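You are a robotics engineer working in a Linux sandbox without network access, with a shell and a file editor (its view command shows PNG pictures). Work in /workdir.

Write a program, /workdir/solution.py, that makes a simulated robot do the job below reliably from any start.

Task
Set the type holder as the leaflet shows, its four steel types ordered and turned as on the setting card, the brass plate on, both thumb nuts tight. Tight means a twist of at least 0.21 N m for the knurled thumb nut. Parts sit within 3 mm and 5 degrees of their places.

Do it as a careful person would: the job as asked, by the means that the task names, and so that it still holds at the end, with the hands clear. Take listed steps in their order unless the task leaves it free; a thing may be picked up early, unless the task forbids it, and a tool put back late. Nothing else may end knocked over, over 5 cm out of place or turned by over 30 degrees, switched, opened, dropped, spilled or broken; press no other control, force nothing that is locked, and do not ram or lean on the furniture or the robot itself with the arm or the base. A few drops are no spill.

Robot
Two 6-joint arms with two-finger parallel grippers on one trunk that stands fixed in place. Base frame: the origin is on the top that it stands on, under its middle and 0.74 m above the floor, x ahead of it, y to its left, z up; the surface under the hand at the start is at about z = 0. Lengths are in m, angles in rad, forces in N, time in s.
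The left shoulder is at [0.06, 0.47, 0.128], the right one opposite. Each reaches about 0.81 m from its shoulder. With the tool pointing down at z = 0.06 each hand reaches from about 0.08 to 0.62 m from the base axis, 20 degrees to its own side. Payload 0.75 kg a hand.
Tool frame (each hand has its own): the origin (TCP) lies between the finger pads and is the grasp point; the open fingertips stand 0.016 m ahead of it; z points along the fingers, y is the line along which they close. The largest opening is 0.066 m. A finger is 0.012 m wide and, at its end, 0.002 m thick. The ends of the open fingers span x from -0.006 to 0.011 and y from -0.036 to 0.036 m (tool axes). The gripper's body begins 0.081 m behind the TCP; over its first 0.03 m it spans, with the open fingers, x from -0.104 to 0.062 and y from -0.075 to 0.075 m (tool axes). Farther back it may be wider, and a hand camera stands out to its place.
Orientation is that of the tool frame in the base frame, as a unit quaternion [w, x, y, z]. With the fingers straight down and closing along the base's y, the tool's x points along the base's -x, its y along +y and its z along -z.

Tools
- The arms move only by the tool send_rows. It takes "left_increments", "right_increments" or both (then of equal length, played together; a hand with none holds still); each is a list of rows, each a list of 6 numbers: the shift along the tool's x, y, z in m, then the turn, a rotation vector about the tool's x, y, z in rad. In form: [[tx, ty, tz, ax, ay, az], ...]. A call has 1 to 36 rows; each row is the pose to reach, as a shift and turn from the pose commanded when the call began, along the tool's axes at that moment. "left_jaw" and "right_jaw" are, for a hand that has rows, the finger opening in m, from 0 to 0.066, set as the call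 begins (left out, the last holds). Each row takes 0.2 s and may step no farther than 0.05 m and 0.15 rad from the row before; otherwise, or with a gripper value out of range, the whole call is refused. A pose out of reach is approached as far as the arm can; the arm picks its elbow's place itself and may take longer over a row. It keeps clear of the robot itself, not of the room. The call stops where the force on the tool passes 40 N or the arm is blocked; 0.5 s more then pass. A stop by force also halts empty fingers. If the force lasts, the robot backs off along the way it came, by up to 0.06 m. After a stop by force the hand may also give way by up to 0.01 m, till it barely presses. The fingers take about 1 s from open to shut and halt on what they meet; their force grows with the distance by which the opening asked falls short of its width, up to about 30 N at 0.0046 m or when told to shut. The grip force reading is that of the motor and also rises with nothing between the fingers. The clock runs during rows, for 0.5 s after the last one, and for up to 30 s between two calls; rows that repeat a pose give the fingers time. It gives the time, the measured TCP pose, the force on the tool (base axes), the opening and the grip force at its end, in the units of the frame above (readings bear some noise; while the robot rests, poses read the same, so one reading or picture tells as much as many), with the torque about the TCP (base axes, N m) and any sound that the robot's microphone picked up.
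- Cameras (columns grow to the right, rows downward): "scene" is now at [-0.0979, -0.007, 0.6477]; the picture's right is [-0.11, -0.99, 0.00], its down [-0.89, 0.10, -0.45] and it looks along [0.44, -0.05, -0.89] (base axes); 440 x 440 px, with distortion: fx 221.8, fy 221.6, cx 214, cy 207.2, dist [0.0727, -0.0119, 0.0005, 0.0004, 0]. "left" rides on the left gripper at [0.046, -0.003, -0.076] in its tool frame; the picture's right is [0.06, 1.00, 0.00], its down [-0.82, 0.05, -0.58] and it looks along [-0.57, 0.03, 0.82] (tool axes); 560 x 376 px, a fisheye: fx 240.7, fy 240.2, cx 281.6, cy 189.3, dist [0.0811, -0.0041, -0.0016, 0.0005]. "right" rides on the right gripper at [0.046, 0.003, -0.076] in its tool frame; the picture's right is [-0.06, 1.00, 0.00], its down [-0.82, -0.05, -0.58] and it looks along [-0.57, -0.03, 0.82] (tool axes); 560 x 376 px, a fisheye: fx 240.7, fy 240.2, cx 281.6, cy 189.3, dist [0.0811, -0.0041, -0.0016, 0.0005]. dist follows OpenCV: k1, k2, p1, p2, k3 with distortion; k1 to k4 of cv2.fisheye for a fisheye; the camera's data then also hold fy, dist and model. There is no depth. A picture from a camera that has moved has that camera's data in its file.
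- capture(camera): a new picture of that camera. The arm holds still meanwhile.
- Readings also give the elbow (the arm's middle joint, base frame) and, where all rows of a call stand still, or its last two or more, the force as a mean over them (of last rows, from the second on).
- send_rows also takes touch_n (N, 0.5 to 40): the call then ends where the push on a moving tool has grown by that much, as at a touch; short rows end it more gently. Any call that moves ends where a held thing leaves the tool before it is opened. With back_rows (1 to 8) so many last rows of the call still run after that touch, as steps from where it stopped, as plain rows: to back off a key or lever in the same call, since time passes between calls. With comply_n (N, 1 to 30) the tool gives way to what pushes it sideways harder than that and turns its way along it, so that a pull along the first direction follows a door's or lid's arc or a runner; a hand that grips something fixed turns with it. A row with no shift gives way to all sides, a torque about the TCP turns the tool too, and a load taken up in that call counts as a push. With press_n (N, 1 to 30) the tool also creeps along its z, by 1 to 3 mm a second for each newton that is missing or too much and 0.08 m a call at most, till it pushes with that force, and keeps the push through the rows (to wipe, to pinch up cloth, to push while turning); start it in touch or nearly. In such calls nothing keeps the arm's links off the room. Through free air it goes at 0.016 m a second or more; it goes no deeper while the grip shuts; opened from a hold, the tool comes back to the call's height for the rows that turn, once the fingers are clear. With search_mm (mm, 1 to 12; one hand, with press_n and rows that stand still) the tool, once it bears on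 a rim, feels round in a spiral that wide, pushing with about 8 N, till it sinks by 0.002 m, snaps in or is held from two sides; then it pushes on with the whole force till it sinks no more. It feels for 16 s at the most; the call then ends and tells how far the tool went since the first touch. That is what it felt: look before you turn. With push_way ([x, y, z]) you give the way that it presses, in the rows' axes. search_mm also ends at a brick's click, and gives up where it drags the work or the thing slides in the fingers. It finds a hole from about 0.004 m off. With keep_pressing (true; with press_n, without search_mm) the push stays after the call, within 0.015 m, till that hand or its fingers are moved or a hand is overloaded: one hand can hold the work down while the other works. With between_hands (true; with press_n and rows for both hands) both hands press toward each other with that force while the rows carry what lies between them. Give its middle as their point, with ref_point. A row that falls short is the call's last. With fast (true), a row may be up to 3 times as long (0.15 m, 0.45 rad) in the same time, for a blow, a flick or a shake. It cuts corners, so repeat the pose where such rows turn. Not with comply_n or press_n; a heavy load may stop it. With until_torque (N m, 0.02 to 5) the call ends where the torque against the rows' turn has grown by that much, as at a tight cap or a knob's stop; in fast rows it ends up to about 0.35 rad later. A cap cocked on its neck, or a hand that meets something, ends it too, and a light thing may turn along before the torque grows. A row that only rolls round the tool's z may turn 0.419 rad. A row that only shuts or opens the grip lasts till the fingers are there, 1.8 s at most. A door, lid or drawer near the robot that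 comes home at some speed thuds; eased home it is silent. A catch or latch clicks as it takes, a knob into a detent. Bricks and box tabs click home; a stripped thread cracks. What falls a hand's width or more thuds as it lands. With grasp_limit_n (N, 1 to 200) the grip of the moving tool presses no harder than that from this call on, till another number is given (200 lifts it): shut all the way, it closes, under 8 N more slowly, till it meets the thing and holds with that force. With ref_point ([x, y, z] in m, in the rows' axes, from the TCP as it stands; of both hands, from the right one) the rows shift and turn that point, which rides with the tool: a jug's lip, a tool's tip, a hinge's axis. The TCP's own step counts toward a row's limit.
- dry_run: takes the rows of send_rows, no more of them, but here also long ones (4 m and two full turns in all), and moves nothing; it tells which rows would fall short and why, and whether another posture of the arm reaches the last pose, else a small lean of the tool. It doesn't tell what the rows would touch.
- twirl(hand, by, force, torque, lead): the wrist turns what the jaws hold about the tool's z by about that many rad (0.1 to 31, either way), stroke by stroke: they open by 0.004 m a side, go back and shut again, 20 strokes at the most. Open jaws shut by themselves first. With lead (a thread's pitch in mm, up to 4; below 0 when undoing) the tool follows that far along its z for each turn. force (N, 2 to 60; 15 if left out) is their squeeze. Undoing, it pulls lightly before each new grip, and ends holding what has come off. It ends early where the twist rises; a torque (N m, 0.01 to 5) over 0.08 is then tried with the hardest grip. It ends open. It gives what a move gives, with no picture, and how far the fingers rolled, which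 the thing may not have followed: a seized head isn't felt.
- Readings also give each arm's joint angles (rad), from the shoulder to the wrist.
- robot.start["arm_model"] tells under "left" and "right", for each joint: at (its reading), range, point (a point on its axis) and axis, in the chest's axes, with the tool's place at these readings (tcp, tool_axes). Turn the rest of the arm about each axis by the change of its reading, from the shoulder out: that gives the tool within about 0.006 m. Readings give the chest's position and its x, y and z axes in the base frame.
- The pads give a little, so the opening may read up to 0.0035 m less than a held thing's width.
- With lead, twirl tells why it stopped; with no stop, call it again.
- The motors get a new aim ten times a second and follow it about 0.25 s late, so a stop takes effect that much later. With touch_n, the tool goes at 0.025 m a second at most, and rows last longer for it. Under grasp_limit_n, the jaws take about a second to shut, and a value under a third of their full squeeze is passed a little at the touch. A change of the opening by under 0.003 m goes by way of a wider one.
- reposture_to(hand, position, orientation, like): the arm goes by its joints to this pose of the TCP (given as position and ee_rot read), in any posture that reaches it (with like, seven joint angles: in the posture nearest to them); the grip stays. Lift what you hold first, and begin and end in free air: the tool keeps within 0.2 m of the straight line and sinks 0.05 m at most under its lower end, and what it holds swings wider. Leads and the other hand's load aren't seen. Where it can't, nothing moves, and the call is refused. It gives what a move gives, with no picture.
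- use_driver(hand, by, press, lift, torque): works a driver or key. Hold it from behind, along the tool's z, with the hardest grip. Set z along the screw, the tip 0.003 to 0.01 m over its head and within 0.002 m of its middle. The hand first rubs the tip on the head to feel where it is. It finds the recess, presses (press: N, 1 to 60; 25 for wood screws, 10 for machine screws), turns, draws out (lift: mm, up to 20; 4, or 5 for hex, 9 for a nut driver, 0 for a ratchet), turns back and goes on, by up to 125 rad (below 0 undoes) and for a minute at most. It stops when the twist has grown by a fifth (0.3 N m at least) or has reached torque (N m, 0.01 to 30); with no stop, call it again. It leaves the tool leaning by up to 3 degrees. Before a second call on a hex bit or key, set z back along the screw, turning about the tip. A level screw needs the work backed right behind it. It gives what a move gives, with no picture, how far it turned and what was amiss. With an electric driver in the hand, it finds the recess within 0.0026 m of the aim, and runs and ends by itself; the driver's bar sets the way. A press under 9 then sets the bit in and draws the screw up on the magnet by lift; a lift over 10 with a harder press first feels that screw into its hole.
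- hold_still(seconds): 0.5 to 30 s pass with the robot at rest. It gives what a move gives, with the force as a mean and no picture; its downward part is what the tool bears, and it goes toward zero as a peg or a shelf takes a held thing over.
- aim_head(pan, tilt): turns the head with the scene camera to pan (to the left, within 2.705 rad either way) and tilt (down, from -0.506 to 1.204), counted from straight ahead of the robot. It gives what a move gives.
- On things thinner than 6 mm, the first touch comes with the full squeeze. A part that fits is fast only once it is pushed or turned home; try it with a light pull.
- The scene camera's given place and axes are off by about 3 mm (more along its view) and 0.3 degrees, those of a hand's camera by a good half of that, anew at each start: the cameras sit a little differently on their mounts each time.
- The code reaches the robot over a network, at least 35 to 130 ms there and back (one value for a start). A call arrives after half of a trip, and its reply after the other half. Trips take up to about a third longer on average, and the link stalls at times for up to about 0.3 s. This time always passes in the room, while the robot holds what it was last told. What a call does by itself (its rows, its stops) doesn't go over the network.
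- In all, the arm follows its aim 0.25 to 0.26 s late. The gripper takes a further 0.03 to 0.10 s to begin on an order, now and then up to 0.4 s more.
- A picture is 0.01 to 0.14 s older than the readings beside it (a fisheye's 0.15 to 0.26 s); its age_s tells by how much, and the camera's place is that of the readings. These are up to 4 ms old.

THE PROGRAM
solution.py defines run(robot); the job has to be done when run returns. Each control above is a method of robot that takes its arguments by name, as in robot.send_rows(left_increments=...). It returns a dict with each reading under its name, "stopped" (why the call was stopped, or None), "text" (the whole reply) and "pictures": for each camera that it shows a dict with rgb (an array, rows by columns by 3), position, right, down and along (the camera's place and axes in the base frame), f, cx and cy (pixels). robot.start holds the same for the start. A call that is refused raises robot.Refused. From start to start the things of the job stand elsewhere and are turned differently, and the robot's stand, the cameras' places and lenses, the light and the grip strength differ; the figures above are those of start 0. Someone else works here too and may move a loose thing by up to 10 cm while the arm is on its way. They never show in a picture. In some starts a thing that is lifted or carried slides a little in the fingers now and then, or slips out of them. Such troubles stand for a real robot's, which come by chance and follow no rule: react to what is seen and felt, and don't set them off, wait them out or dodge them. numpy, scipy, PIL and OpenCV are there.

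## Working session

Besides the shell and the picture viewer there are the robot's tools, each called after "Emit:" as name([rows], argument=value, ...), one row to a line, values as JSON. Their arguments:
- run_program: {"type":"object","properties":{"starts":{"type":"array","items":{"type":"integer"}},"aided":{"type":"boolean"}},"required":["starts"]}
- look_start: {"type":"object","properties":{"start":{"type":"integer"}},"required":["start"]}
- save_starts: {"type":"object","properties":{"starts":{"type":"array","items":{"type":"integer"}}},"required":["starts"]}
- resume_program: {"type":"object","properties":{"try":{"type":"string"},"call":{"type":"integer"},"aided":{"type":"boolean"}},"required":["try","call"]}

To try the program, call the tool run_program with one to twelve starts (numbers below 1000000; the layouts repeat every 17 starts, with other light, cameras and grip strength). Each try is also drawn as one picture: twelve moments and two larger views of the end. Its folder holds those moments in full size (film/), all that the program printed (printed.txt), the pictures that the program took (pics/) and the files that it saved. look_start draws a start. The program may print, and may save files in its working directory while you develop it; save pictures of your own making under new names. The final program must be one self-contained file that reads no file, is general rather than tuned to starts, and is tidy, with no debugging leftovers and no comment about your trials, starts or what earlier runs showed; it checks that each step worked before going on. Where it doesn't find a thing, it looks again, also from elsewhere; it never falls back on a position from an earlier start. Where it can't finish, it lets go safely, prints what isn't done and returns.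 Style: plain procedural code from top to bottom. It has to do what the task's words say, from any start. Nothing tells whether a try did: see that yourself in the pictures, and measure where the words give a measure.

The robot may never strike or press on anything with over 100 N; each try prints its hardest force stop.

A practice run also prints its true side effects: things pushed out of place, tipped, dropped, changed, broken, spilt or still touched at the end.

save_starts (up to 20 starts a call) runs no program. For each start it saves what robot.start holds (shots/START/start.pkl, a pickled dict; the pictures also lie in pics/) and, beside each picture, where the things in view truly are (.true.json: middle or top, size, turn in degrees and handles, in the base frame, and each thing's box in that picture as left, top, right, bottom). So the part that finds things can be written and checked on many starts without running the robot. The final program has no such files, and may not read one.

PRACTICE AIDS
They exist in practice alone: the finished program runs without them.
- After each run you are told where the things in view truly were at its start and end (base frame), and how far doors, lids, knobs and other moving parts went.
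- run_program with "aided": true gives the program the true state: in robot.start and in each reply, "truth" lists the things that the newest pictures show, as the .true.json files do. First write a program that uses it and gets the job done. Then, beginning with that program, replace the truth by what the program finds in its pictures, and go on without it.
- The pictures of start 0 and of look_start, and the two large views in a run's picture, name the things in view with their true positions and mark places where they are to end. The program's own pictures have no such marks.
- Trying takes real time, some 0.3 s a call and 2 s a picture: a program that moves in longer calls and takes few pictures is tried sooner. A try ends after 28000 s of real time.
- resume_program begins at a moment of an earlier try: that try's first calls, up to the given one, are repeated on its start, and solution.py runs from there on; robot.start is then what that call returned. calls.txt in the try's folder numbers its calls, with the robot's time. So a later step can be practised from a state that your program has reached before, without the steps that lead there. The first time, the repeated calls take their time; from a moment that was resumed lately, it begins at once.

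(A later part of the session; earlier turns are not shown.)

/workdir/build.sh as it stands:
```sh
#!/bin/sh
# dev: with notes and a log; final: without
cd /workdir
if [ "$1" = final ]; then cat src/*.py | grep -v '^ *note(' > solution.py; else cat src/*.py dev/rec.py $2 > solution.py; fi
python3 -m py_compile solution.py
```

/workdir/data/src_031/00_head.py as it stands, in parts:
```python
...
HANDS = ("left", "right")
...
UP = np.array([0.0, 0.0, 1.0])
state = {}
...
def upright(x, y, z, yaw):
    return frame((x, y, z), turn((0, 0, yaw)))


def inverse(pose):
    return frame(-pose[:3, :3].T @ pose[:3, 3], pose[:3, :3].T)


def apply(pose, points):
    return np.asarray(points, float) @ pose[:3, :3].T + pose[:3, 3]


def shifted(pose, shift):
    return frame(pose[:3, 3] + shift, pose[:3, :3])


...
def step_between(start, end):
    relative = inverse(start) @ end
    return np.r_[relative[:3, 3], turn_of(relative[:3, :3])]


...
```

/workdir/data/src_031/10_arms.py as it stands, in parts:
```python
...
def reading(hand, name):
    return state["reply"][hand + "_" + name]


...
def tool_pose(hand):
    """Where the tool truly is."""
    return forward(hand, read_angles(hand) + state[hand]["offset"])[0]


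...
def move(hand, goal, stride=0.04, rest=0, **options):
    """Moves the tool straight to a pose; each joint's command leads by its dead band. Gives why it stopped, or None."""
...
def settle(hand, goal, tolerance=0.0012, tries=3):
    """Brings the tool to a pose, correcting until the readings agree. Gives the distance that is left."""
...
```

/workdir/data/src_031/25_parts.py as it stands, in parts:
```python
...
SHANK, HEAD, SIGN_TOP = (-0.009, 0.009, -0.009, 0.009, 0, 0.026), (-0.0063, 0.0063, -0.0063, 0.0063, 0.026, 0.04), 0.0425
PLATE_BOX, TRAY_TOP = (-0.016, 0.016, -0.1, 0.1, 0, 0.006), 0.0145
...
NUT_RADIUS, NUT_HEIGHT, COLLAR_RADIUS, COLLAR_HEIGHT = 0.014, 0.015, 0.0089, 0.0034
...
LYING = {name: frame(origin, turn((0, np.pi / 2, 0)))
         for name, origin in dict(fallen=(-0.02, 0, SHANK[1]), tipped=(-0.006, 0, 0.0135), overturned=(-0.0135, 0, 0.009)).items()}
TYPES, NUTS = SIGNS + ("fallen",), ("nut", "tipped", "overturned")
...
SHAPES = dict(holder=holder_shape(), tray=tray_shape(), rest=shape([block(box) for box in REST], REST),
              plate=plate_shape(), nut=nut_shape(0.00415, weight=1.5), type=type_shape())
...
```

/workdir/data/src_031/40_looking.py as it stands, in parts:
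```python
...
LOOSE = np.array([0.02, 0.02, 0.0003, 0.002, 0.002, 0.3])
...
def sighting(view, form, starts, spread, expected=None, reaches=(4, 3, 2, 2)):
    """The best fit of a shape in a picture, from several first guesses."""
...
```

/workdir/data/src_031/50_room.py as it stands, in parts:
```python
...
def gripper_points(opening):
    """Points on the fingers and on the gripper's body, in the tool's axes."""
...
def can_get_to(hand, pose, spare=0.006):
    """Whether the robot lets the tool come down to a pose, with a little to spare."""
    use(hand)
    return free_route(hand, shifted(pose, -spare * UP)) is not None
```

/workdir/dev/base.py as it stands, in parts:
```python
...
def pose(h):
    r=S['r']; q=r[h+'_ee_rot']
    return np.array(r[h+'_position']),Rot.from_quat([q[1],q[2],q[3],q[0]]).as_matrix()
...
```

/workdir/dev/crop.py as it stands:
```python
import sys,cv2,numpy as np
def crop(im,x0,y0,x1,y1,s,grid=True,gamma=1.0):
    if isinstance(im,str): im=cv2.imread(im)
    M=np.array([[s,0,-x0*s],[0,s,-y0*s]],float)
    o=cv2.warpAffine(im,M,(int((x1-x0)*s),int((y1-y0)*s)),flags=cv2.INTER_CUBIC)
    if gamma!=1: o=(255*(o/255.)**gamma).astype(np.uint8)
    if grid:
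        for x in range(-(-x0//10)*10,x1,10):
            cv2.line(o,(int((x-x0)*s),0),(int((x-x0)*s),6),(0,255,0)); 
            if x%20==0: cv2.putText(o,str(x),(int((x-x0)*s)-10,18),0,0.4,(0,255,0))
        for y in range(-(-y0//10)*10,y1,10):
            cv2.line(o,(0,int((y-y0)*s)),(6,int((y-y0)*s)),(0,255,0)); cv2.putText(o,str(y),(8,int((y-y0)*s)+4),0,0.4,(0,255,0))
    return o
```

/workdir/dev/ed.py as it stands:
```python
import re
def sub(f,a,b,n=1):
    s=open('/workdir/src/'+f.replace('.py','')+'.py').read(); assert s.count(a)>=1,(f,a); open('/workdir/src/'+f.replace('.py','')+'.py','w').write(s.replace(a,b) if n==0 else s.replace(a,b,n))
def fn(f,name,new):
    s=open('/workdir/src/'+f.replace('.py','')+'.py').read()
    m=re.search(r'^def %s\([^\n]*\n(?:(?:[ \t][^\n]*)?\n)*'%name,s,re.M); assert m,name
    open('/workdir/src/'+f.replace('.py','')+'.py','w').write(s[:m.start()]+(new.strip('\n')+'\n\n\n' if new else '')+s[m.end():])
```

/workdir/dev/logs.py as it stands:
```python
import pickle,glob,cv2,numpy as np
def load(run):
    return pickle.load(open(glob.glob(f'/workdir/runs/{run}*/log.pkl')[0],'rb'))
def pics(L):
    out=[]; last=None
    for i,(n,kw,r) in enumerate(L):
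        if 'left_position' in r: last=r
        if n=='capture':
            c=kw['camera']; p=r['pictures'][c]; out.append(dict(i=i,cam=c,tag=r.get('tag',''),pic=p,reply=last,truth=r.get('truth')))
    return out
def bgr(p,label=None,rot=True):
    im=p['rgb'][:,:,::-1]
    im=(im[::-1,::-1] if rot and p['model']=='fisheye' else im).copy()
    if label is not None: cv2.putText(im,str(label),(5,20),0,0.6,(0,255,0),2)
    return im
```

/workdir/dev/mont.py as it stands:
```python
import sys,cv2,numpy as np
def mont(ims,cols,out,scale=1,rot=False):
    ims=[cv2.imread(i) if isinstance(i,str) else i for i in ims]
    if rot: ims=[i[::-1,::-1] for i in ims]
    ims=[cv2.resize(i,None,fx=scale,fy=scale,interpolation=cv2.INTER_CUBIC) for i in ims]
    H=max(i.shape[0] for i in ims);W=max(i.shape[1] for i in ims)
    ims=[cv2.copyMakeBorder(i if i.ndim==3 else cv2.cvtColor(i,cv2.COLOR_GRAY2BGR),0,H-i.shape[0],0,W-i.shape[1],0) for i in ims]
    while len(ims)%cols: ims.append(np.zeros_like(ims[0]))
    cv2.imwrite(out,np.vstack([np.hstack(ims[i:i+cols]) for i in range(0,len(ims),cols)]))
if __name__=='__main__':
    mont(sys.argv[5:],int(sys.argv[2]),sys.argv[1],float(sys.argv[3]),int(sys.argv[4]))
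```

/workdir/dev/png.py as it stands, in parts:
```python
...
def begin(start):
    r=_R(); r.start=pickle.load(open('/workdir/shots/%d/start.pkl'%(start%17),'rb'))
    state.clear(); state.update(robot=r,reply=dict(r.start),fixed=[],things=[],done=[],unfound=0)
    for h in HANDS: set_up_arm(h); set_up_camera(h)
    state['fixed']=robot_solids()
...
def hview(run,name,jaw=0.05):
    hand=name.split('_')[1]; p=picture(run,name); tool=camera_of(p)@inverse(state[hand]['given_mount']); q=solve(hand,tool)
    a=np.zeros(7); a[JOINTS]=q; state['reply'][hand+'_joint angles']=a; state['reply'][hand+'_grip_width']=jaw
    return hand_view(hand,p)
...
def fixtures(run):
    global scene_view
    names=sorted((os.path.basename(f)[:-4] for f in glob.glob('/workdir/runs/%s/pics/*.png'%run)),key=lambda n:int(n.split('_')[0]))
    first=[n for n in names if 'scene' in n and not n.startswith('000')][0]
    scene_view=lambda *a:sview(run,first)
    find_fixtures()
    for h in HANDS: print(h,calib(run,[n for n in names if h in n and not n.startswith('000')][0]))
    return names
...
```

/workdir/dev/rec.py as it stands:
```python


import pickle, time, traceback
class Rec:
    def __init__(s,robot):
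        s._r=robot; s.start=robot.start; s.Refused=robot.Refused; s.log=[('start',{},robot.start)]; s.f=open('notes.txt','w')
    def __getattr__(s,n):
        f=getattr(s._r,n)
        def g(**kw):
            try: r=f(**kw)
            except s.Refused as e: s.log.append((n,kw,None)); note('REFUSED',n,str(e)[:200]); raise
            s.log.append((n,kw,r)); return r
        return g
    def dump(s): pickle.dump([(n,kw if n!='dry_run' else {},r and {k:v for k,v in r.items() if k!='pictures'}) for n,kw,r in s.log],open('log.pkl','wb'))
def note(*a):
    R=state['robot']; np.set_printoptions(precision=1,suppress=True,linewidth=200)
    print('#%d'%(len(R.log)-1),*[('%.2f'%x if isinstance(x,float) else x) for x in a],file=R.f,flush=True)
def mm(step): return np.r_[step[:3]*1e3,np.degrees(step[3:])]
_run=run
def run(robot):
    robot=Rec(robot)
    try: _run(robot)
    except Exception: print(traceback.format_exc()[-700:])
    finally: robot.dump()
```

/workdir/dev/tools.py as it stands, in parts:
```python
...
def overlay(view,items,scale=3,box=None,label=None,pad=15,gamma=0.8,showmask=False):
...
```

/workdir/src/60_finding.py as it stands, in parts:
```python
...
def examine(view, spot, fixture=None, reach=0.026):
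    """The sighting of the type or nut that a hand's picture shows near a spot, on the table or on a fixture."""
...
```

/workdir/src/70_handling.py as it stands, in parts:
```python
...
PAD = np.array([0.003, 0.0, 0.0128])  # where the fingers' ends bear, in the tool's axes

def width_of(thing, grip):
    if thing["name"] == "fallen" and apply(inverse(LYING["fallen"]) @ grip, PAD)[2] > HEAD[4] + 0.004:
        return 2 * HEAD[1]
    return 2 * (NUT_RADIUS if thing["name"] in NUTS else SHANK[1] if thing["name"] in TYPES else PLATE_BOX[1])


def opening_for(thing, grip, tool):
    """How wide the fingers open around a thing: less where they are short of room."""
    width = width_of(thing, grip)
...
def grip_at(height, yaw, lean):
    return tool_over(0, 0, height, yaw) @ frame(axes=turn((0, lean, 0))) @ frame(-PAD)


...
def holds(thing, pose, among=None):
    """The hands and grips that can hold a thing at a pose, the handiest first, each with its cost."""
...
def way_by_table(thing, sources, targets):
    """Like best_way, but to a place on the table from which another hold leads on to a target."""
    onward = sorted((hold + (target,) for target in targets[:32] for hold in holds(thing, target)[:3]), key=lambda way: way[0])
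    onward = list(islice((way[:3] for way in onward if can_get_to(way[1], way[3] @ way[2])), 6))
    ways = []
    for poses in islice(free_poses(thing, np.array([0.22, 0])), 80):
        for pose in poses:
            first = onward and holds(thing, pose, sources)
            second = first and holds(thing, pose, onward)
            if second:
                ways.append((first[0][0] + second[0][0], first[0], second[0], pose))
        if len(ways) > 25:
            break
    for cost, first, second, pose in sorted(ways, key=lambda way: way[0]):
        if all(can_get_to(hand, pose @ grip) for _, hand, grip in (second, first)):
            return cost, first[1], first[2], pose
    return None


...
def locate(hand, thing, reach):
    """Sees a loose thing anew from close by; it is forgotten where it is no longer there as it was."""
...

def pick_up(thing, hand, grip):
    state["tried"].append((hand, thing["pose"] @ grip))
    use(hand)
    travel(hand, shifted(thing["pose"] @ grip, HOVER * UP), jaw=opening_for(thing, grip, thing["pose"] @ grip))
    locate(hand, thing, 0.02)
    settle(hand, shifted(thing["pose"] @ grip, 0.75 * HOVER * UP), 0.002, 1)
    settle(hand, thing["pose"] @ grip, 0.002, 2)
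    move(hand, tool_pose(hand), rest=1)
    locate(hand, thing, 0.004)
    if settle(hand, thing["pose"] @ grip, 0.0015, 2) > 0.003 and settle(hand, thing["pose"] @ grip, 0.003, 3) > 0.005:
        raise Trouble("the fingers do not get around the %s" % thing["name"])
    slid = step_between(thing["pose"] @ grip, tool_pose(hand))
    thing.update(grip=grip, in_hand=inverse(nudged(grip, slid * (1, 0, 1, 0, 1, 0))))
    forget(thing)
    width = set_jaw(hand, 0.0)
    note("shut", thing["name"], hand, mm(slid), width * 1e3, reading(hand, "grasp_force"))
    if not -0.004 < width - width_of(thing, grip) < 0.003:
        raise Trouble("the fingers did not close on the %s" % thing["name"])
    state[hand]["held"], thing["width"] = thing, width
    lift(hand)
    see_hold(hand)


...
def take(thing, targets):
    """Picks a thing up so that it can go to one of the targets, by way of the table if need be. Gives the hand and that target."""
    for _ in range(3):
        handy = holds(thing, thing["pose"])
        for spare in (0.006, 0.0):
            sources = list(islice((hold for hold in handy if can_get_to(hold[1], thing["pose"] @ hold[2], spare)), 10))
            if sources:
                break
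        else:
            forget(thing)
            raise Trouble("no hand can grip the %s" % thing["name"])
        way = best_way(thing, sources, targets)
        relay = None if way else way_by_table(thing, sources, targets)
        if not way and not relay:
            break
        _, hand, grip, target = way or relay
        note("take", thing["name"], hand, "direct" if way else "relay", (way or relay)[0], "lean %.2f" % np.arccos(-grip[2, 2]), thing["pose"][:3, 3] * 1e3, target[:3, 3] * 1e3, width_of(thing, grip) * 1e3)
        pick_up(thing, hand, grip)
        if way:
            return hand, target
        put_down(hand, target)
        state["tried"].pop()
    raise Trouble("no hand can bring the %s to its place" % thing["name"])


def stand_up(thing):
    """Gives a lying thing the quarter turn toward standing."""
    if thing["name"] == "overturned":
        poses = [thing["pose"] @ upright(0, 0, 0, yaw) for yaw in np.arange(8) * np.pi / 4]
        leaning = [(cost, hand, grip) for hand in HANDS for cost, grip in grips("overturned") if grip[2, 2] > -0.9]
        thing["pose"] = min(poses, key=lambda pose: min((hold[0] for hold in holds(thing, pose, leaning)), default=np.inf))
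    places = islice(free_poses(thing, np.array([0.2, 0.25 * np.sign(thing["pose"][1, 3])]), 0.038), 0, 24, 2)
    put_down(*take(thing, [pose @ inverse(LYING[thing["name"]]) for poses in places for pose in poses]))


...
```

View /workdir/v/a.png

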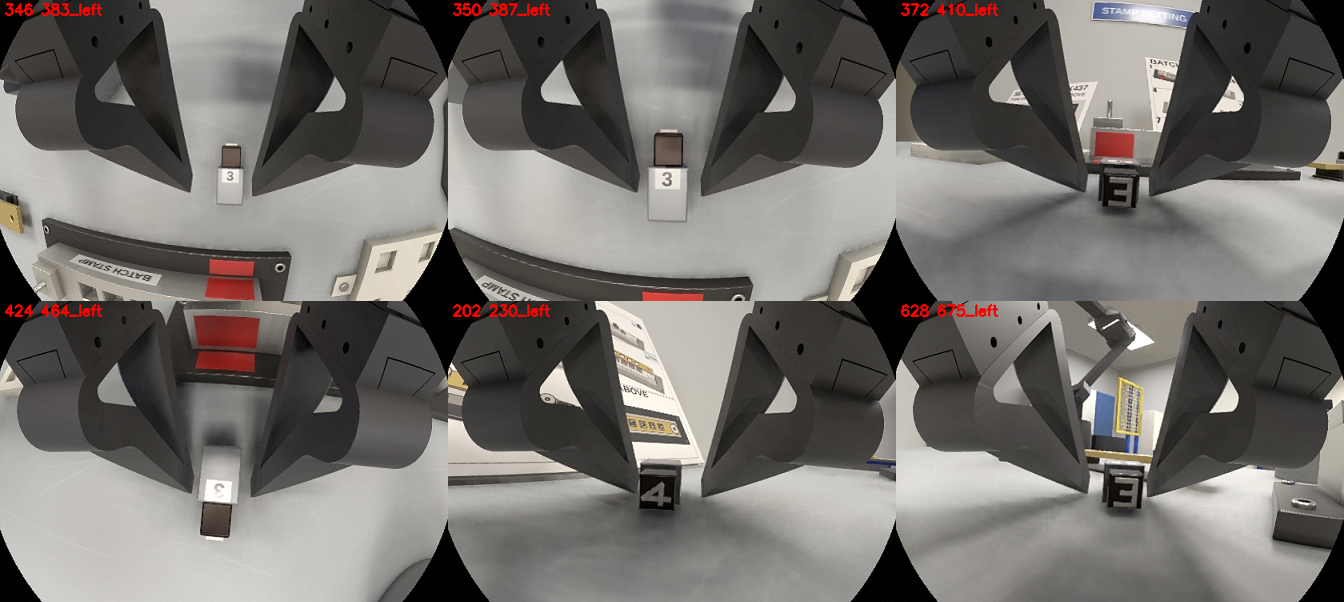

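```bash
cd /workdir; grep "mount\|calibrate" runs/032_start3/notes.txt; cat dev/lib.py | head -40; cat > /tmp/z.py <<'EOF'
exec(open('/workdir/dev/png.py').read())
run='032_start3'; begin(3); names=fixtures(run)
for h in HANDS: print(h,(inverse(state[h]['given_mount'])@state[h]['mount'])[:3,3]*1e3, state[h]['mount'][:3,3]*1e3, np.degrees(state[h]['offset']))
ims=[]
for name,guess in (('383_left',(0.0904,0.1489)),('387_left',(0.0904,0.1489)),('464_left',(0.098,0.143))):
    view=hview(run,name,0.032)
    seen=examine(view,np.r_[guess,0])
    seen=sighting(view,SHAPES['fallen'],[seen['pose']],LOOSE)
    tool=view['camera']@inverse(state['left']['mount'])
    pts=apply(inverse(seen['pose'])@tool,gripper_points(0.032))
    print(name,seen['score'],seen['pose'][:3,3]*1e3,'lowest finger over type base',pts[:,2].min()*1e3,'PAD in type',apply(inverse(seen['pose'])@tool,PAD)*1e3,'tool',tool[:3,3]*1e3)
    print('   sigma',np.sqrt(np.diag(np.linalg.inv(np.linalg.inv(seen['doubt'])+seen['firmness'])))*1e3)
EOF
python3 /tmp/z.py
```

```text
#0 mount left [ 3.2 -0.3 -1.1] 0.90
#0 mount right [-0.9 -0.1  2.3] 0.88
#10 mount right [-0.7 -0.1  1.8] 0.84
#10 calibrate right [ 2.8  8.4  0.8  0.5 -2.4  0.2] 0.83
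#15 mount left [ 3.1 -0.4 -0.7] 0.98
#15 calibrate left [ 7.9  2.8 -2.4  1.2 -0.8  2.9] 0.82
import sys,os,json,time; sys.path.insert(0,'/workdir/dev')
for f in sorted(os.listdir('/workdir/src')):
    if f<os.environ.get('UPTO','9'): exec(compile(open('/workdir/src/'+f).read(),f,'exec'))
from logs import *
from mont import mont
from crop import crop
cv2.setNumThreads(1)
np.set_printoptions(precision=4,suppress=True,linewidth=180)
def overlay(view,items,scale=3,box=None,label=None,pad=15,gamma=0.8,showmask=False,dot=16):
    im=view['rgb'][:,:,::-1].copy()
    if showmask: im[view['mask']==0]=im[view['mask']==0]//2+np.array([60,0,0],np.uint8)
    outs=[outline(view,m,p) for m,p in items]
    outs=[[a[view['mask'][nearest(view,o[1])]>0] for a in o] for o in outs]
    if box is None:
        allp=np.vstack([o[1] for o in outs]+[np.zeros((0,2))])
        if not len(allp): allp=np.array([[280,188.]])
        box=(int(allp[:,0].min()-pad),int(allp[:,1].min()-pad),int(allp[:,0].max()+pad),int(allp[:,1].max()+pad))
    elif isinstance(box,str): box=(0,0,im.shape[1],im.shape[0])
    elif np.isscalar(box):
        c=outs[0][1].mean(0) if len(outs[0][1]) else np.array([280,188]); c=c.astype(int); box=(c[0]-box,c[1]-box,c[0]+box,c[1]+box)
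    o=crop(im,*box,scale,grid=False,gamma=gamma)
    for e,px,n in outs:
        for ee,q in zip(e,px):
            c={0:(0,255,255),1:(0,255,0),-1:(255,120,0)}[int(ee[12])]
            if dot: cv2.circle(o,(int((q[0]-box[0])*scale*16),int((q[1]-box[1])*scale*16)),dot,c,-1,cv2.LINE_AA,4)
    if view['model']=='fisheye': o=o[::-1,::-1].copy()
    if label is not None: cv2.putText(o,str(label),(3,14),0,0.5,(0,0,255),2)
    return o
def truth_of(s):
    T={}
    for c in ('scene','left','right'):
        for t in json.load(open(f'/workdir/shots/{s%17}/pics/000_{c}.true.json'))['things']: T.setdefault((t['name'],tuple(t['centre'])),t)
    T=list(T.values()); g=lambda n:[t for t in T if n in t['name']]
    P=lambda t,z=0:upright(*t['centre'][:2],z,np.radians(t['yaw']+90))
    p=g('plate')[0]['centre']
    return dict(types=[P(t) for t in g('steel')],lying=[t['centre'][2]<.015 for t in g('steel')],nuts=[P(t) for t in g('nut')],plate=P(g('plate')[0],.014),card=P(g('card')[0]),leaflet=P(g('leaflet')[0]),
                holder=upright(round((p[0]+.037)*20)/20,round((p[1]+.26+.03)*20)/20-.03,0,0))
def param_fit(make,d,items,free,reaches,sig=0.003):
    # items: [view, pose, expected, doubt]
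    d=dict(d); d0=dict(d)
left 0.8226927920684951
right 0.8278694121799123
left [0.1643 2.221  2.1301] [ 43.928   -2.8991 -74.5186] [-0.4938 -0.6998  0.7821  1.2665 -0.9054 -3.7679]
right [ 0.0615  0.5148 -2.1598] [ 48.6287   2.3556 -77.4259] [-1.5849 -0.4512  0.7664  2.2418  0.839  -1.6801]
383_left 0.5820028321683935 [ 92.7781 144.8138  -2.7375] lowest finger over type base 45.94930469957897 PAD in type [ 1.8819  2.8425 53.384 ] tool [ 80.8251 141.8669  59.1324]
   sigma [ 0.1671  0.1946  0.7989  9.6265  8.5463 10.2776]
387_left 0.5036891561111666 [ 92.5464 144.7364  -1.4216] lowest finger over type base 1.311040325025218 PAD in type [-4.0125 -0.9042  8.165 ] tool [ 86.463  145.8381  15.1645]
   sigma [ 0.2096  0.1771  0.4625 10.0523  9.0533  7.0492]
464_left 0.73163931480864 [108.3374 146.0735  -5.0499] lowest finger over type base 5.486084719728571 PAD in type [-10.4269  -0.9205  11.4061] tool [105.0511 145.0164  17.4594]
   sigma [ 0.1112  0.2372  0.5534 12.7684  8.4983  7.461 ]
```

```bash
cd /workdir; cat >> /tmp/z.py <<'EOF'
    ims.append(overlay(view,[(SHAPES['fallen'],seen['pose'])],scale=5,box=62,dot=0)); ims.append(overlay(view,[(SHAPES['fallen'],seen['pose'])],scale=5,box=62))
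mont(ims[2:],2,'/workdir/v/a.png',1)
EOF
python3 /tmp/z.py >/dev/null; python3 -c "
import json
for t in json.load(open('/workdir/shots/8/pics/000_scene.true.json'))['things']: print(t)"
```

```text
{'name': 'steel type', 'centre': [0.171, 0.266, 0.021], 'size': [0.018, 0.018, 0.043], 'yaw': 135.0, 'tilt': 0, 'foot_top_z': [0.0, 0.043], 'box': [139, 216, 149, 225]}
{'name': 'steel type', 'centre': [0.216, 0.2, 0.021], 'size': [0.018, 0.018, 0.043], 'yaw': -110.0, 'tilt': 0, 'foot_top_z': [0.0, 0.043], 'box': [159, 206, 167, 214]}
{'name': 'steel type', 'centre': [0.209, -0.045, 0.021], 'size': [0.018, 0.018, 0.043], 'yaw': 161.0, 'tilt': 0, 'foot_top_z': [0.0, 0.043], 'box': [221, 206, 227, 215]}
{'name': 'steel type', 'centre': [0.138, 0.346, 0.009], 'size': [0.018, 0.018, 0.043], 'yaw': -106.0, 'tilt': 90, 'foot_top_z': [0.0, 0.018], 'box': [116, 224, 126, 236]}
{'name': 'brass retaining plate', 'centre': [0.064, -0.24, 0.017], 'size': [0.2, 0.032, 0.006], 'yaw': -89.0, 'tilt': 0, 'foot_top_z': [0.014, 0.02], 'box': [251, 242, 309, 253]}
{'name': 'knurled thumb nut', 'centre': [0.179, 0.15, 0.008], 'size': [0.028, 0.028, 0.015], 'yaw': 49.0, 'tilt': 0, 'foot_top_z': [0.0, 0.015], 'box': [172, 215, 179, 223]}
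{'name': 'knurled thumb nut', 'centre': [0.242, -0.158, 0.008], 'size': [0.028, 0.028, 0.015], 'yaw': 16.0, 'tilt': 0, 'foot_top_z': [0.0, 0.015], 'box': [248, 201, 255, 208]}
{'name': 'type holder leaflet', 'centre': [0.43, -0.166, 0.133], 'size': [0.42, 0.193, 0.265], 'yaw': -92.0, 'tilt': 0, 'foot_top_z': [0.0, 0.265], 'box': [200, 104, 324, 188]}
{'name': 'setting card', 'centre': [0.357, 0.254, 0.089], 'size': [0.3, 0.143, 0.179], 'yaw': -99.0, 'tilt': 0, 'foot_top_z': [0.0, 0.179], 'box': [102, 142, 192, 201]}
```

View /workdir/v/a.png

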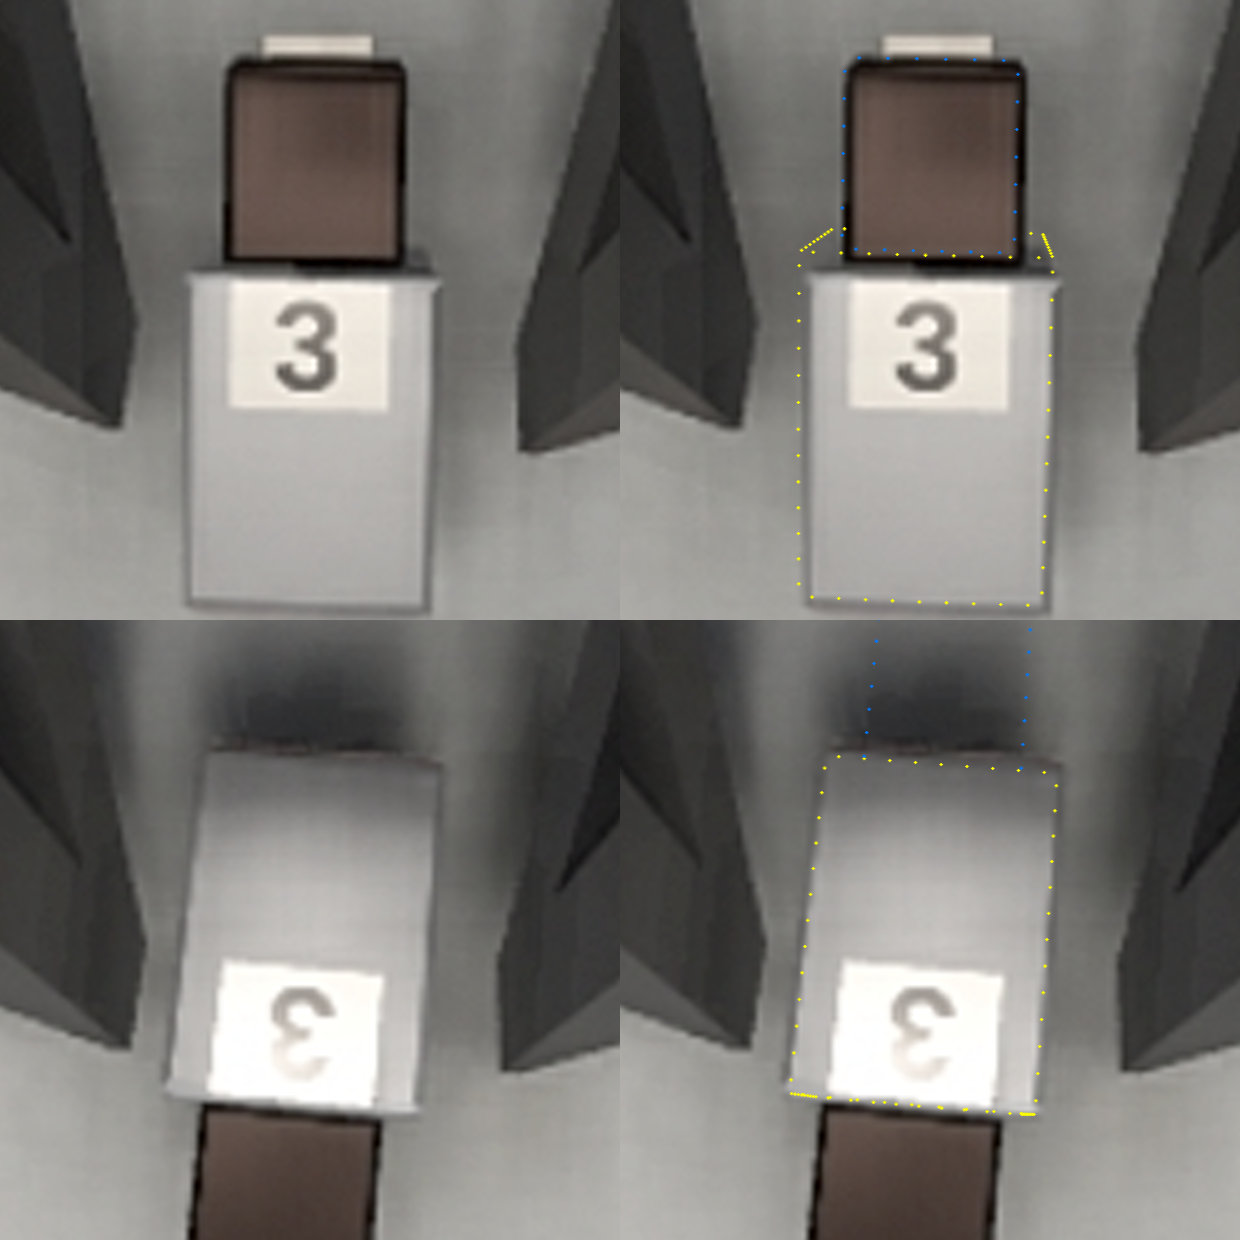

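```bash
cd /workdir; sed -n '/^#360 /,/^#442 /p' runs/032_start0/notes.txt | cut -c1-190; grep -h "do not get around" runs/02[1-8]*/notes.txt | sed 's/.*around//' | sort | uniq -c;  grep -h "TROUBLE" runs/02[138]*/notes.txt | sed 's/.*TROUBLE//' | sort | uniq -c | sort -rn
cat > /tmp/r.py <<'EOF'
exec(open('/workdir/dev/png.py').read())
run='032_start0'; begin(0); names=fixtures(run); state['tried']=[]
for x,y in ((302,-286),(333,-58)): state['things'].append(dict(name='nut',pose=upright(x/1e3,y/1e3,0,0)))
print(state['holder'][:3,3])
for yaw in np.arange(8)*np.pi/4:
  for d in ((0,0),(0.002,0.002)):
    t=dict(name='fallen',pose=upright(0.36+d[0],0.03+d[1],0,yaw))
    print('%.2f'%yaw,d,[('%.2f'%c,h[0],'%.2f'%np.arccos(-g[2,2]),'%.0f'%(width_of(t,g)*1e3)) for c,h,g in holds(t,t['pose'])])
EOF
python3 /tmp/r.py
```

```text
#360 shut fallen left [ 0.1  0.1 -1.4 -0.1 -0.1  0.3] 17.10 29.80
#362 in hand [-1.   0.1  3.1 -0.   0.1  0.2] 0.83 width 17.10
#368 in hand [ 0.1  0.  -0.2  0.1 -0.8 -0.2] 0.67 width 17.10
#370 press 2 {} None [] [-0.5, 0.2, 2.9]
#371 put down [ 1.5 -0.9  6.4 -0.4 -0.4  0.4]
#394 take fallen right relay 0.20 lean 0.33 [361.7  30.4   0. ] [360.  30.   0.] 18.00
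#398 locate fallen [-6.   1.1 -1.2 -0.1 -0.4 -0.3] 0.69
#403 locate fallen [ 0.9 -0.8 -2.2  0.1  0.3 -0.1] 0.71
#406 shut fallen right [-0.5 -0.1  0.3  0.2 -0.2 -0.4] 17.20 30.10
#408 in hand [ 0.9  0.  -0.6  0.1 -0.7 -0.2] 0.77 width 17.20
#413 in hand [-0.1 -0.   0.1  0.1  0.1  0. ] 0.79 width 17.20
#415 press 2 {} None [] [0.3, -1.0, 5.7]
#415 put down [ 1.6  0.  -0.7  0.2 -0.3 -0.3]
#438 take fallen right relay 0.20 lean 0.33 [361.1  31.1   0. ] [360.  30.   0.] 18.00
#442 locate fallen [-0.9  0.5 -1.  -0.  -0.3 -0.2] 0.72
      1  the fallen
      1  the nut
      1  the tipped
     10  no hand can grip the nut
      5  the nut is not where it was
      4  the nut was not found
      3  the plate has slipped out of the fingers
      2  the nut has slipped out of the fingers
      2  the fingers did not close on the nut
      1  turning the nut was stopped (stopped in row 9 (left hand): the held thing left the tool; the commanded pose is now the measured one)
      1  turning the nut was stopped (stopped in row 14 (right hand): the held thing left the tool; the commanded pose is now the measured one)
      1  the right arm was stopped on its way (stopped in row 11 (right hand): the held thing left the tool; the commanded pose is now the measured one)
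      1  the nut does not sit in its place
      1  the left arm was stopped on its way (stopped in row 3 (left hand): the held thing left the tool; the commanded pose is now the measured one)
      1  the left arm was stopped on its way (stopped in row 10 (left hand): the force on the tool passed its limit at 47 N (the readings are from after the stop); the commanded pose is now the measured one)
      1  the fingers do not get around the nut
      1  the K has slipped out of the fingers
      1  the 4 has slipped out of the fingers
      1  the 4 does not go in
left 0.7602080665237771
right 0.7719266473029589
[ 0.2491 -0.0294  0.    ]
0.00 (0, 0) [('0.06', 'r', '0.33', '18'), ('0.06', 'l', '0.33', '18'), ('0.15', 'l', '0.33', '18'), ('0.15', 'r', '0.33', '18'), ('0.19', 'l', '0.00', '18'), ('0.25', 'l', '0.32', '18'), ('0.35', 'r', '0.33', '13'), ('0.36', 'l', '0.33', '13'), ('0.41', 'r', '0.00', '18'), ('0.45', 'l', '0.33', '13'), ('0.45', 'r', '0.33', '13'), ('0.49', 'l', '0.00', '13'), ('0.71', 'l', '0.32', '13')]
0.00 (0.002, 0.002) [('0.06', 'r', '0.33', '18'), ('0.06', 'l', '0.33', '18'), ('0.11', 'l', '0.00', '18'), ('0.15', 'l', '0.33', '18'), ('0.15', 'r', '0.33', '18'), ('0.19', 'l', '0.00', '18'), ('0.25', 'l', '0.32', '18'), ('0.35', 'r', '0.33', '13'), ('0.35', 'l', '0.33', '13'), ('0.45', 'l', '0.33', '13'), ('0.45', 'r', '0.33', '13'), ('0.46', 'r', '0.00', '18'), ('0.49', 'l', '0.00', '13'), ('0.70', 'l', '0.32', '13')]
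0.79 (0, 0) [('0.00', 'r', '0.33', '18'), ('0.06', 'l', '0.33', '18'), ('0.08', 'l', '0.00', '18'), ('0.10', 'l', '0.32', '18'), ('0.10', 'l', '0.32', '18'), ('0.12', 'l', '0.00', '18'), ('0.13', 'l', '0.65', '18'), ('0.15', 'l', '0.33', '18'), ('0.19', 'l', '0.92', '18'), ('0.29', 'r', '0.00', '18'), ('0.30', 'r', '0.33', '13'), ('0.32', 'r', '0.33', '18'), ('0.36', 'l', '0.33', '13'), ('0.38', 'l', '0.00', '13'), ('0.39', 'l', '0.32', '13'), ('0.40', 'l', '0.32', '13'), ('0.42', 'l', '0.00', '13'), ('0.43', 'l', '0.65', '13'), ('0.44', 'l', '0.33', '13'), ('0.52', 'r', '0.00', '18'), ('0.62', 'r', '0.33', '13')]
0.79 (0.002, 0.002) [('0.00', 'r', '0.33', '18'), ('0.06', 'l', '0.33', '18'), ('0.08', 'l', '0.00', '18'), ('0.09', 'l', '0.32', '18'), ('0.10', 'l', '0.32', '18'), ('0.12', 'l', '0.00', '18'), ('0.13', 'l', '0.65', '18'), ('0.15', 'l', '0.33', '18'), ('0.30', 'r', '0.33', '13'), ('0.32', 'r', '0.33', '18'), ('0.36', 'l', '0.33', '13'), ('0.38', 'l', '0.00', '13'), ('0.39', 'l', '0.32', '13'), ('0.41', 'l', '0.32', '13'), ('0.42', 'l', '0.00', '13'), ('0.44', 'l', '0.65', '13'), ('0.44', 'l', '0.33', '13'), ('0.56', 'r', '0.00', '18'), ('0.62', 'r', '0.33', '13')]
1.57 (0, 0) [('0.01', 'l', '0.00', '18'), ('0.02', 'l', '0.32', '18'), ('0.05', 'r', '0.33', '18'), ('0.10', 'l', '0.65', '18'), ('0.18', 'l', '0.65', '18'), ('0.21', 'l', '0.92', '18'), ('0.22', 'l', '0.32', '18'), ('0.26', 'l', '0.00', '18'), ('0.28', 'r', '0.33', '18'), ('0.30', 'r', '0.00', '18'), ('0.31', 'l', '0.00', '13'), ('0.32', 'r', '0.33', '13'), ('0.33', 'l', '0.32', '13'), ('0.41', 'l', '0.65', '13'), ('0.46', 'r', '0.00', '18'), ('0.47', 'l', '0.65', '13'), ('0.50', 'l', '0.92', '13'), ('0.51', 'l', '0.32', '13'), ('0.53', 'l', '0.33', '13'), ('0.55', 'l', '0.00', '13'), ('0.57', 'r',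 '0.33', '13'), ('0.69', 'l', '0.33', '13')]
1.57 (0.002, 0.002) [('0.01', 'l', '0.00', '18'), ('0.02', 'l', '0.32', '18'), ('0.10', 'l', '0.65', '18'), ('0.18', 'l', '0.65', '18'), ('0.21', 'l', '0.92', '18'), ('0.22', 'l', '0.32', '18'), ('0.26', 'l', '0.00', '18'), ('0.32', 'l', '0.00', '13'), ('0.32', 'r', '0.33', '13'), ('0.33', 'l', '0.32', '13'), ('0.41', 'l', '0.65', '13'), ('0.47', 'l', '0.65', '13'), ('0.49', 'l', '0.92', '13'), ('0.51', 'r', '0.00', '18'), ('0.51', 'l', '0.32', '13'), ('0.54', 'l', '0.33', '13'), ('0.55', 'l', '0.00', '13'), ('0.60', 'r', '0.33', '13'), ('0.68', 'l', '0.33', '13')]
2.36 (0, 0) [('0.00', 'l', '0.32', '18'), ('0.18', 'r', '0.33', '18'), ('0.30', 'l', '0.00', '13'), ('0.30', 'l', '0.32', '13'), ('0.33', 'l', '0.32', '18'), ('0.35', 'l', '0.00', '18'), ('0.36', 'r', '0.00', '18'), ('0.47', 'r', '0.33', '13'), ('0.63', 'l', '0.32', '13'), ('0.65', 'l', '0.00', '13'), ('0.88', 'l', '0.33', '13')]
2.36 (0.002, 0.002) [('0.00', 'l', '0.32', '18'), ('0.30', 'l', '0.32', '13'), ('0.33', 'l', '0.32', '18'), ('0.35', 'l', '0.00', '18'), ('0.42', 'r', '0.00', '18'), ('0.51', 'r', '0.33', '13'), ('0.63', 'l', '0.32', '13'), ('0.65', 'l', '0.00', '13'), ('0.87', 'l', '0.33', '13')]
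3.14 (0, 0) [('0.06', 'r', '0.32', '18'), ('0.06', 'l', '0.32', '18'), ('0.15', 'l', '0.32', '18'), ('0.15', 'r', '0.32', '18'), ('0.19', 'l', '0.00', '18'), ('0.31', 'l', '0.33', '18'), ('0.34', 'l', '0.00', '13'), ('0.36', 'r', '0.32', '13'), ('0.36', 'l', '0.32', '13'), ('0.44', 'l', '0.32', '13'), ('0.44', 'r', '0.32', '13'), ('0.46', 'r', '0.00', '18'), ('0.48', 'l', '0.00', '13'), ('0.50', 'l', '0.33', '13'), ('0.53', 'r', '0.00', '13'), ('0.61', 'r', '0.00', '13')]
3.14 (0.002, 0.002) [('0.06', 'r', '0.32', '18'), ('0.06', 'l', '0.32', '18'), ('0.13', 'l', '0.00', '18'), ('0.15', 'l', '0.32', '18'), ('0.15', 'r', '0.32', '18'), ('0.19', 'l', '0.00', '18'), ('0.31', 'l', '0.33', '18'), ('0.34', 'l', '0.00', '13'), ('0.36', 'r', '0.32', '13'), ('0.36', 'l', '0.32', '13'), ('0.44', 'l', '0.32', '13'), ('0.45', 'r', '0.32', '13'), ('0.48', 'l', '0.00', '13'), ('0.50', 'l', '0.33', '13'), ('0.52', 'r', '0.00', '18'), ('0.57', 'r', '0.00', '13'), ('0.65', 'r', '0.00', '13')]
3.93 (0, 0) [('0.00', 'r', '0.32', '18'), ('0.06', 'l', '0.32', '18'), ('0.08', 'l', '0.00', '18'), ('0.09', 'l', '0.33', '18'), ('0.10', 'l', '0.33', '18'), ('0.12', 'l', '0.00', '18'), ('0.14', 'l', '0.32', '18'), ('0.18', 'l', '0.65', '18'), ('0.25', 'r', '0.65', '18'), ('0.30', 'r', '0.32', '13'), ('0.32', 'r', '0.32', '18'), ('0.36', 'l', '0.32', '13'), ('0.37', 'l', '0.00', '13'), ('0.40', 'l', '0.33', '13'), ('0.40', 'l', '0.33', '13'), ('0.40', 'r', '0.00', '13'), ('0.43', 'l', '0.00', '13'), ('0.45', 'l', '0.32', '13'), ('0.61', 'r', '0.32', '13'), ('0.62', 'r', '0.00', '18'), ('0.66', 'r', '0.00', '13')]
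3.93 (0.002, 0.002) [('0.00', 'r', '0.32', '18'), ('0.06', 'l', '0.32', '18'), ('0.08', 'l', '0.00', '18'), ('0.09', 'l', '0.33', '18'), ('0.10', 'l', '0.33', '18'), ('0.12', 'l', '0.00', '18'), ('0.14', 'l', '0.32', '18'), ('0.16', 'l', '0.65', '18'), ('0.22', 'r', '0.65', '18'), ('0.30', 'r', '0.32', '13'), ('0.32', 'r', '0.32', '18'), ('0.36', 'l', '0.32', '13'), ('0.37', 'l', '0.00', '13'), ('0.40', 'l', '0.33', '13'), ('0.40', 'l', '0.33', '13'), ('0.43', 'l', '0.00', '13'), ('0.44', 'r', '0.00', '13'), ('0.45', 'l', '0.32', '13'), ('0.62', 'r', '0.32', '13'), ('0.68', 'r', '0.00', '18'), ('0.69', 'r', '0.00', '13')]
4.71 (0, 0) [('0.01', 'l', '0.00', '18'), ('0.03', 'l', '0.33', '18'), ('0.06', 'r', '0.32', '18'), ('0.22', 'l', '0.33', '18'), ('0.26', 'l', '0.00', '18'), ('0.31', 'l', '0.00', '13'), ('0.32', 'r', '0.32', '13'), ('0.32', 'l', '0.33', '13'), ('0.43', 'r', '0.00', '13'), ('0.52', 'l', '0.33', '13'), ('0.54', 'r', '0.32', '13'), ('0.55', 'r', '0.00', '18'), ('0.56', 'l', '0.00', '13'), ('0.56', 'l', '0.32', '18'), ('0.62', 'r', '0.00', '13')]
4.71 (0.002, 0.002) [('0.01', 'l', '0.00', '18'), ('0.03', 'l', '0.33', '18'), ('0.22', 'l', '0.33', '18'), ('0.26', 'l', '0.00', '18'), ('0.31', 'l', '0.00', '13'), ('0.32', 'l', '0.33', '13'), ('0.47', 'r', '0.00', '13'), ('0.52', 'l', '0.33', '13'), ('0.56', 'l', '0.00', '13'), ('0.61', 'r', '0.00', '18'), ('0.65', 'r', '0.00', '13')]
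5.50 (0, 0) [('0.00', 'l', '0.33', '18'), ('0.16', 'r', '0.32', '18'), ('0.30', 'l', '0.33', '13'), ('0.33', 'l', '0.33', '18'), ('0.35', 'l', '0.00', '18'), ('0.39', 'r', '0.00', '18'), ('0.61', 'r', '0.00', '13'), ('0.63', 'l', '0.33', '13'), ('0.65', 'l', '0.00', '13')]
5.50 (0.002, 0.002) [('0.00', 'l', '0.33', '18'), ('0.19', 'r', '0.32', '18'), ('0.30', 'l', '0.33', '13'), ('0.33', 'l', '0.33', '18'), ('0.35', 'l', '0.00', '18'), ('0.64', 'l', '0.33', '13'), ('0.65', 'l', '0.00', '13'), ('0.66', 'r', '0.00', '13')]
```

```bash
cd /workdir; python3 - <<'EOF'
exec(open('/workdir/dev/ed.py').read())
fn('70_handling','width_of','''
def width_of(thing, grip):
    if thing["name"] == "fallen" and abs(grip[0, 1]) > 0.7:
        return SIGN_TOP
    if thing["name"] == "fallen" and apply(inverse(LYING["fallen"]) @ grip, PAD)[2] > HEAD[4] + 0.004:
        return 2 * HEAD[1]
    return 2 * (NUT_RADIUS if thing["name"] in NUTS else SHANK[1] if thing["name"] in TYPES else PLATE_BOX[1])
''')
fn('70_handling','grips','''
def turning_grips(name, height, rise=0.0):
    """Grips on a lying thing, that high up it once it stands. Those with the camera underneath cost more."""
    poses = [shifted(LYING[name] @ grip_at(height, yaw, sense * lean), rise * UP)
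             for yaw, sense in ((0, -1), (np.pi, 1)) for lean in (0.65, 0.92, 1.25, 1.57, 1.9)]
    return [(0.2 * (pose[2, 0] < -0.5), pose) for pose in poses]


def grips(name):
    """The ways to hold a thing, each as a cost and the tool's pose in the thing's axes."""
    leans = (0, 0.15, -0.15, 0.3, -0.3, 0.45, -0.45)
    if name == "nut":
        return [(abs(lean), grip_at(0.008, yaw, lean)) for yaw in np.arange(12) * np.pi / 6 for lean in (0, 0.25, -0.25, 0.5, -0.5)]
    if name == "plate":
        return [(abs(lean) + 40 * height, grip_at(height + 0.006 * abs(lean), yaw, lean))
                for yaw in (np.pi / 2, -np.pi / 2) for lean in leans for height in (0, 0.0045)]
    if name == "fallen":
        by_head = [(cost + 0.3, grip) for cost, grip in turning_grips(name, 0.035, 0.002)]
        by_ends = [(0.5 + abs(lean), grip_at(0.0105, yaw, lean)) for yaw in (np.pi / 2, -np.pi / 2) for lean in (0, 0.3, -0.3)]
        return turning_grips(name, 0.017, 0.003) + by_head + by_ends
    if name in LYING:
        return turning_grips(name, dict(tipped=0.0095, overturned=0.0135)[name])
    return [(abs(lean), grip_at(0.021, yaw, lean)) for yaw in np.arange(4) * np.pi / 2 for lean in leans]
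''')
sub('70_handling','''            second = first and holds(thing, pose, onward)
''','''            second = first and holds(thing, pose, onward)
            for x, y in ((0.005, 0.005), (-0.005, -0.005), (0.005, -0.005), (-0.005, 0.005)):  # it may come to lie a little off
                second = [hold for hold in second if holds(thing, pose @ upright(x, y, 0, 0), [hold])]
''')
sub('70_handling','''    settle(hand, thing["pose"] @ grip, 0.002, 2)
    move(hand, tool_pose(hand), rest=1)
    locate(hand, thing, 0.004)
    if settle(hand, thing["pose"] @ grip, 0.0015, 2) > 0.003 and settle(hand, thing["pose"] @ grip, 0.003, 3) > 0.005:
''','''    close_in(hand, thing["pose"] @ grip, 0.002, 2)
    move(hand, tool_pose(hand), rest=1)
    locate(hand, thing, 0.004)
    if close_in(hand, thing["pose"] @ grip, 0.0015, 2) > 0.003 and close_in(hand, thing["pose"] @ grip, 0.003, 3) > 0.005:
''')
sub('70_handling','''def pick_up(thing''','''def close_in(hand, goal, tolerance, tries):
    """Settles at a grip, or just clear of the table where the fingertips meet that first. Gives the distance that is left."""
    left = settle(hand, goal, tolerance, tries)
    high = tool_pose(hand)[2, 3] - goal[2, 3]
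    note("close in", mm(step_between(goal, tool_pose(hand))), high * 1e3, reading(hand, "wrist_force")) if left > tolerance or reading(hand, "wrist_force")[2] > 10 else 0
    if reading(hand, "wrist_force")[2] > 10 and high < 0.008:
        goal = shifted(goal, (max(high, 0) + 0.002) * UP)
        move(hand, goal, rest=1)
        left = settle(hand, goal, tolerance, 1)
    return left


def pick_up(thing''')
sub('70_handling','''        handy = holds(thing, thing["pose"])
        for spare in (0.006, 0.0):
            sources = list(islice((hold for hold in handy if can_get_to(hold[1], thing["pose"] @ hold[2], spare)), 10))''','''        handy, count = holds(thing, thing["pose"]), 24 if thing["name"] in LYING else 10
        for spare in (0.006, 0.0):
            sources = list(islice((hold for hold in handy if can_get_to(hold[1], thing["pose"] @ hold[2], spare)), count))''')
sub('70_handling','''for cost, grip in grips("overturned") if grip[2, 2] > -0.9]''','''for cost, grip in grips("overturned") if grip[2, 2] > -0.9]''')
EOF
python3 /tmp/r.py | cut -c1-260 | head -8; ./build.sh dev dev/x_fell.py
```

```text
left 0.7602080665237771
right 0.7719266473029589
[ 0.2491 -0.0294  0.    ]
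0.00 (0, 0) [('0.06', 'r', '0.33', '18'), ('0.06', 'l', '0.33', '18'), ('0.15', 'l', '0.33', '18'), ('0.15', 'r', '0.33', '18'), ('0.19', 'l', '0.00', '18'), ('0.26', 'l', '0.32', '18'), ('0.35', 'r', '0.33', '13'), ('0.35', 'l', '0.33', '13'), ('0.42', 'r', '
0.00 (0.002, 0.002) [('0.06', 'r', '0.33', '18'), ('0.06', 'l', '0.33', '18'), ('0.11', 'l', '0.00', '18'), ('0.15', 'l', '0.33', '18'), ('0.15', 'r', '0.33', '18'), ('0.19', 'l', '0.00', '18'), ('0.25', 'l', '0.32', '18'), ('0.35', 'r', '0.33', '13'), ('0.35'
0.79 (0, 0) [('0.00', 'r', '0.33', '18'), ('0.06', 'l', '0.33', '18'), ('0.08', 'l', '0.00', '18'), ('0.10', 'l', '0.32', '18'), ('0.10', 'l', '0.32', '18'), ('0.12', 'l', '0.00', '18'), ('0.15', 'l', '0.33', '18'), ('0.30', 'r', '0.33', '13'), ('0.31', 'r', '
0.79 (0.002, 0.002) [('0.00', 'r', '0.33', '18'), ('0.06', 'l', '0.33', '18'), ('0.08', 'l', '0.00', '18'), ('0.10', 'l', '0.32', '18'), ('0.10', 'l', '0.32', '18'), ('0.12', 'l', '0.00', '18'), ('0.15', 'l', '0.33', '18'), ('0.30', 'r', '0.33', '13'), ('0.32'
1.57 (0, 0) [('0.01', 'l', '0.00', '18'), ('0.02', 'r', '0.33', '18'), ('0.02', 'l', '0.32', '18'), ('0.18', 'l', '0.65', '18'), ('0.22', 'l', '0.32', '18'), ('0.24', 'r', '0.33', '18'), ('0.26', 'l', '0.00', '18'), ('0.30', 'l', '0.65', '18'), ('0.31', 'l', '
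```

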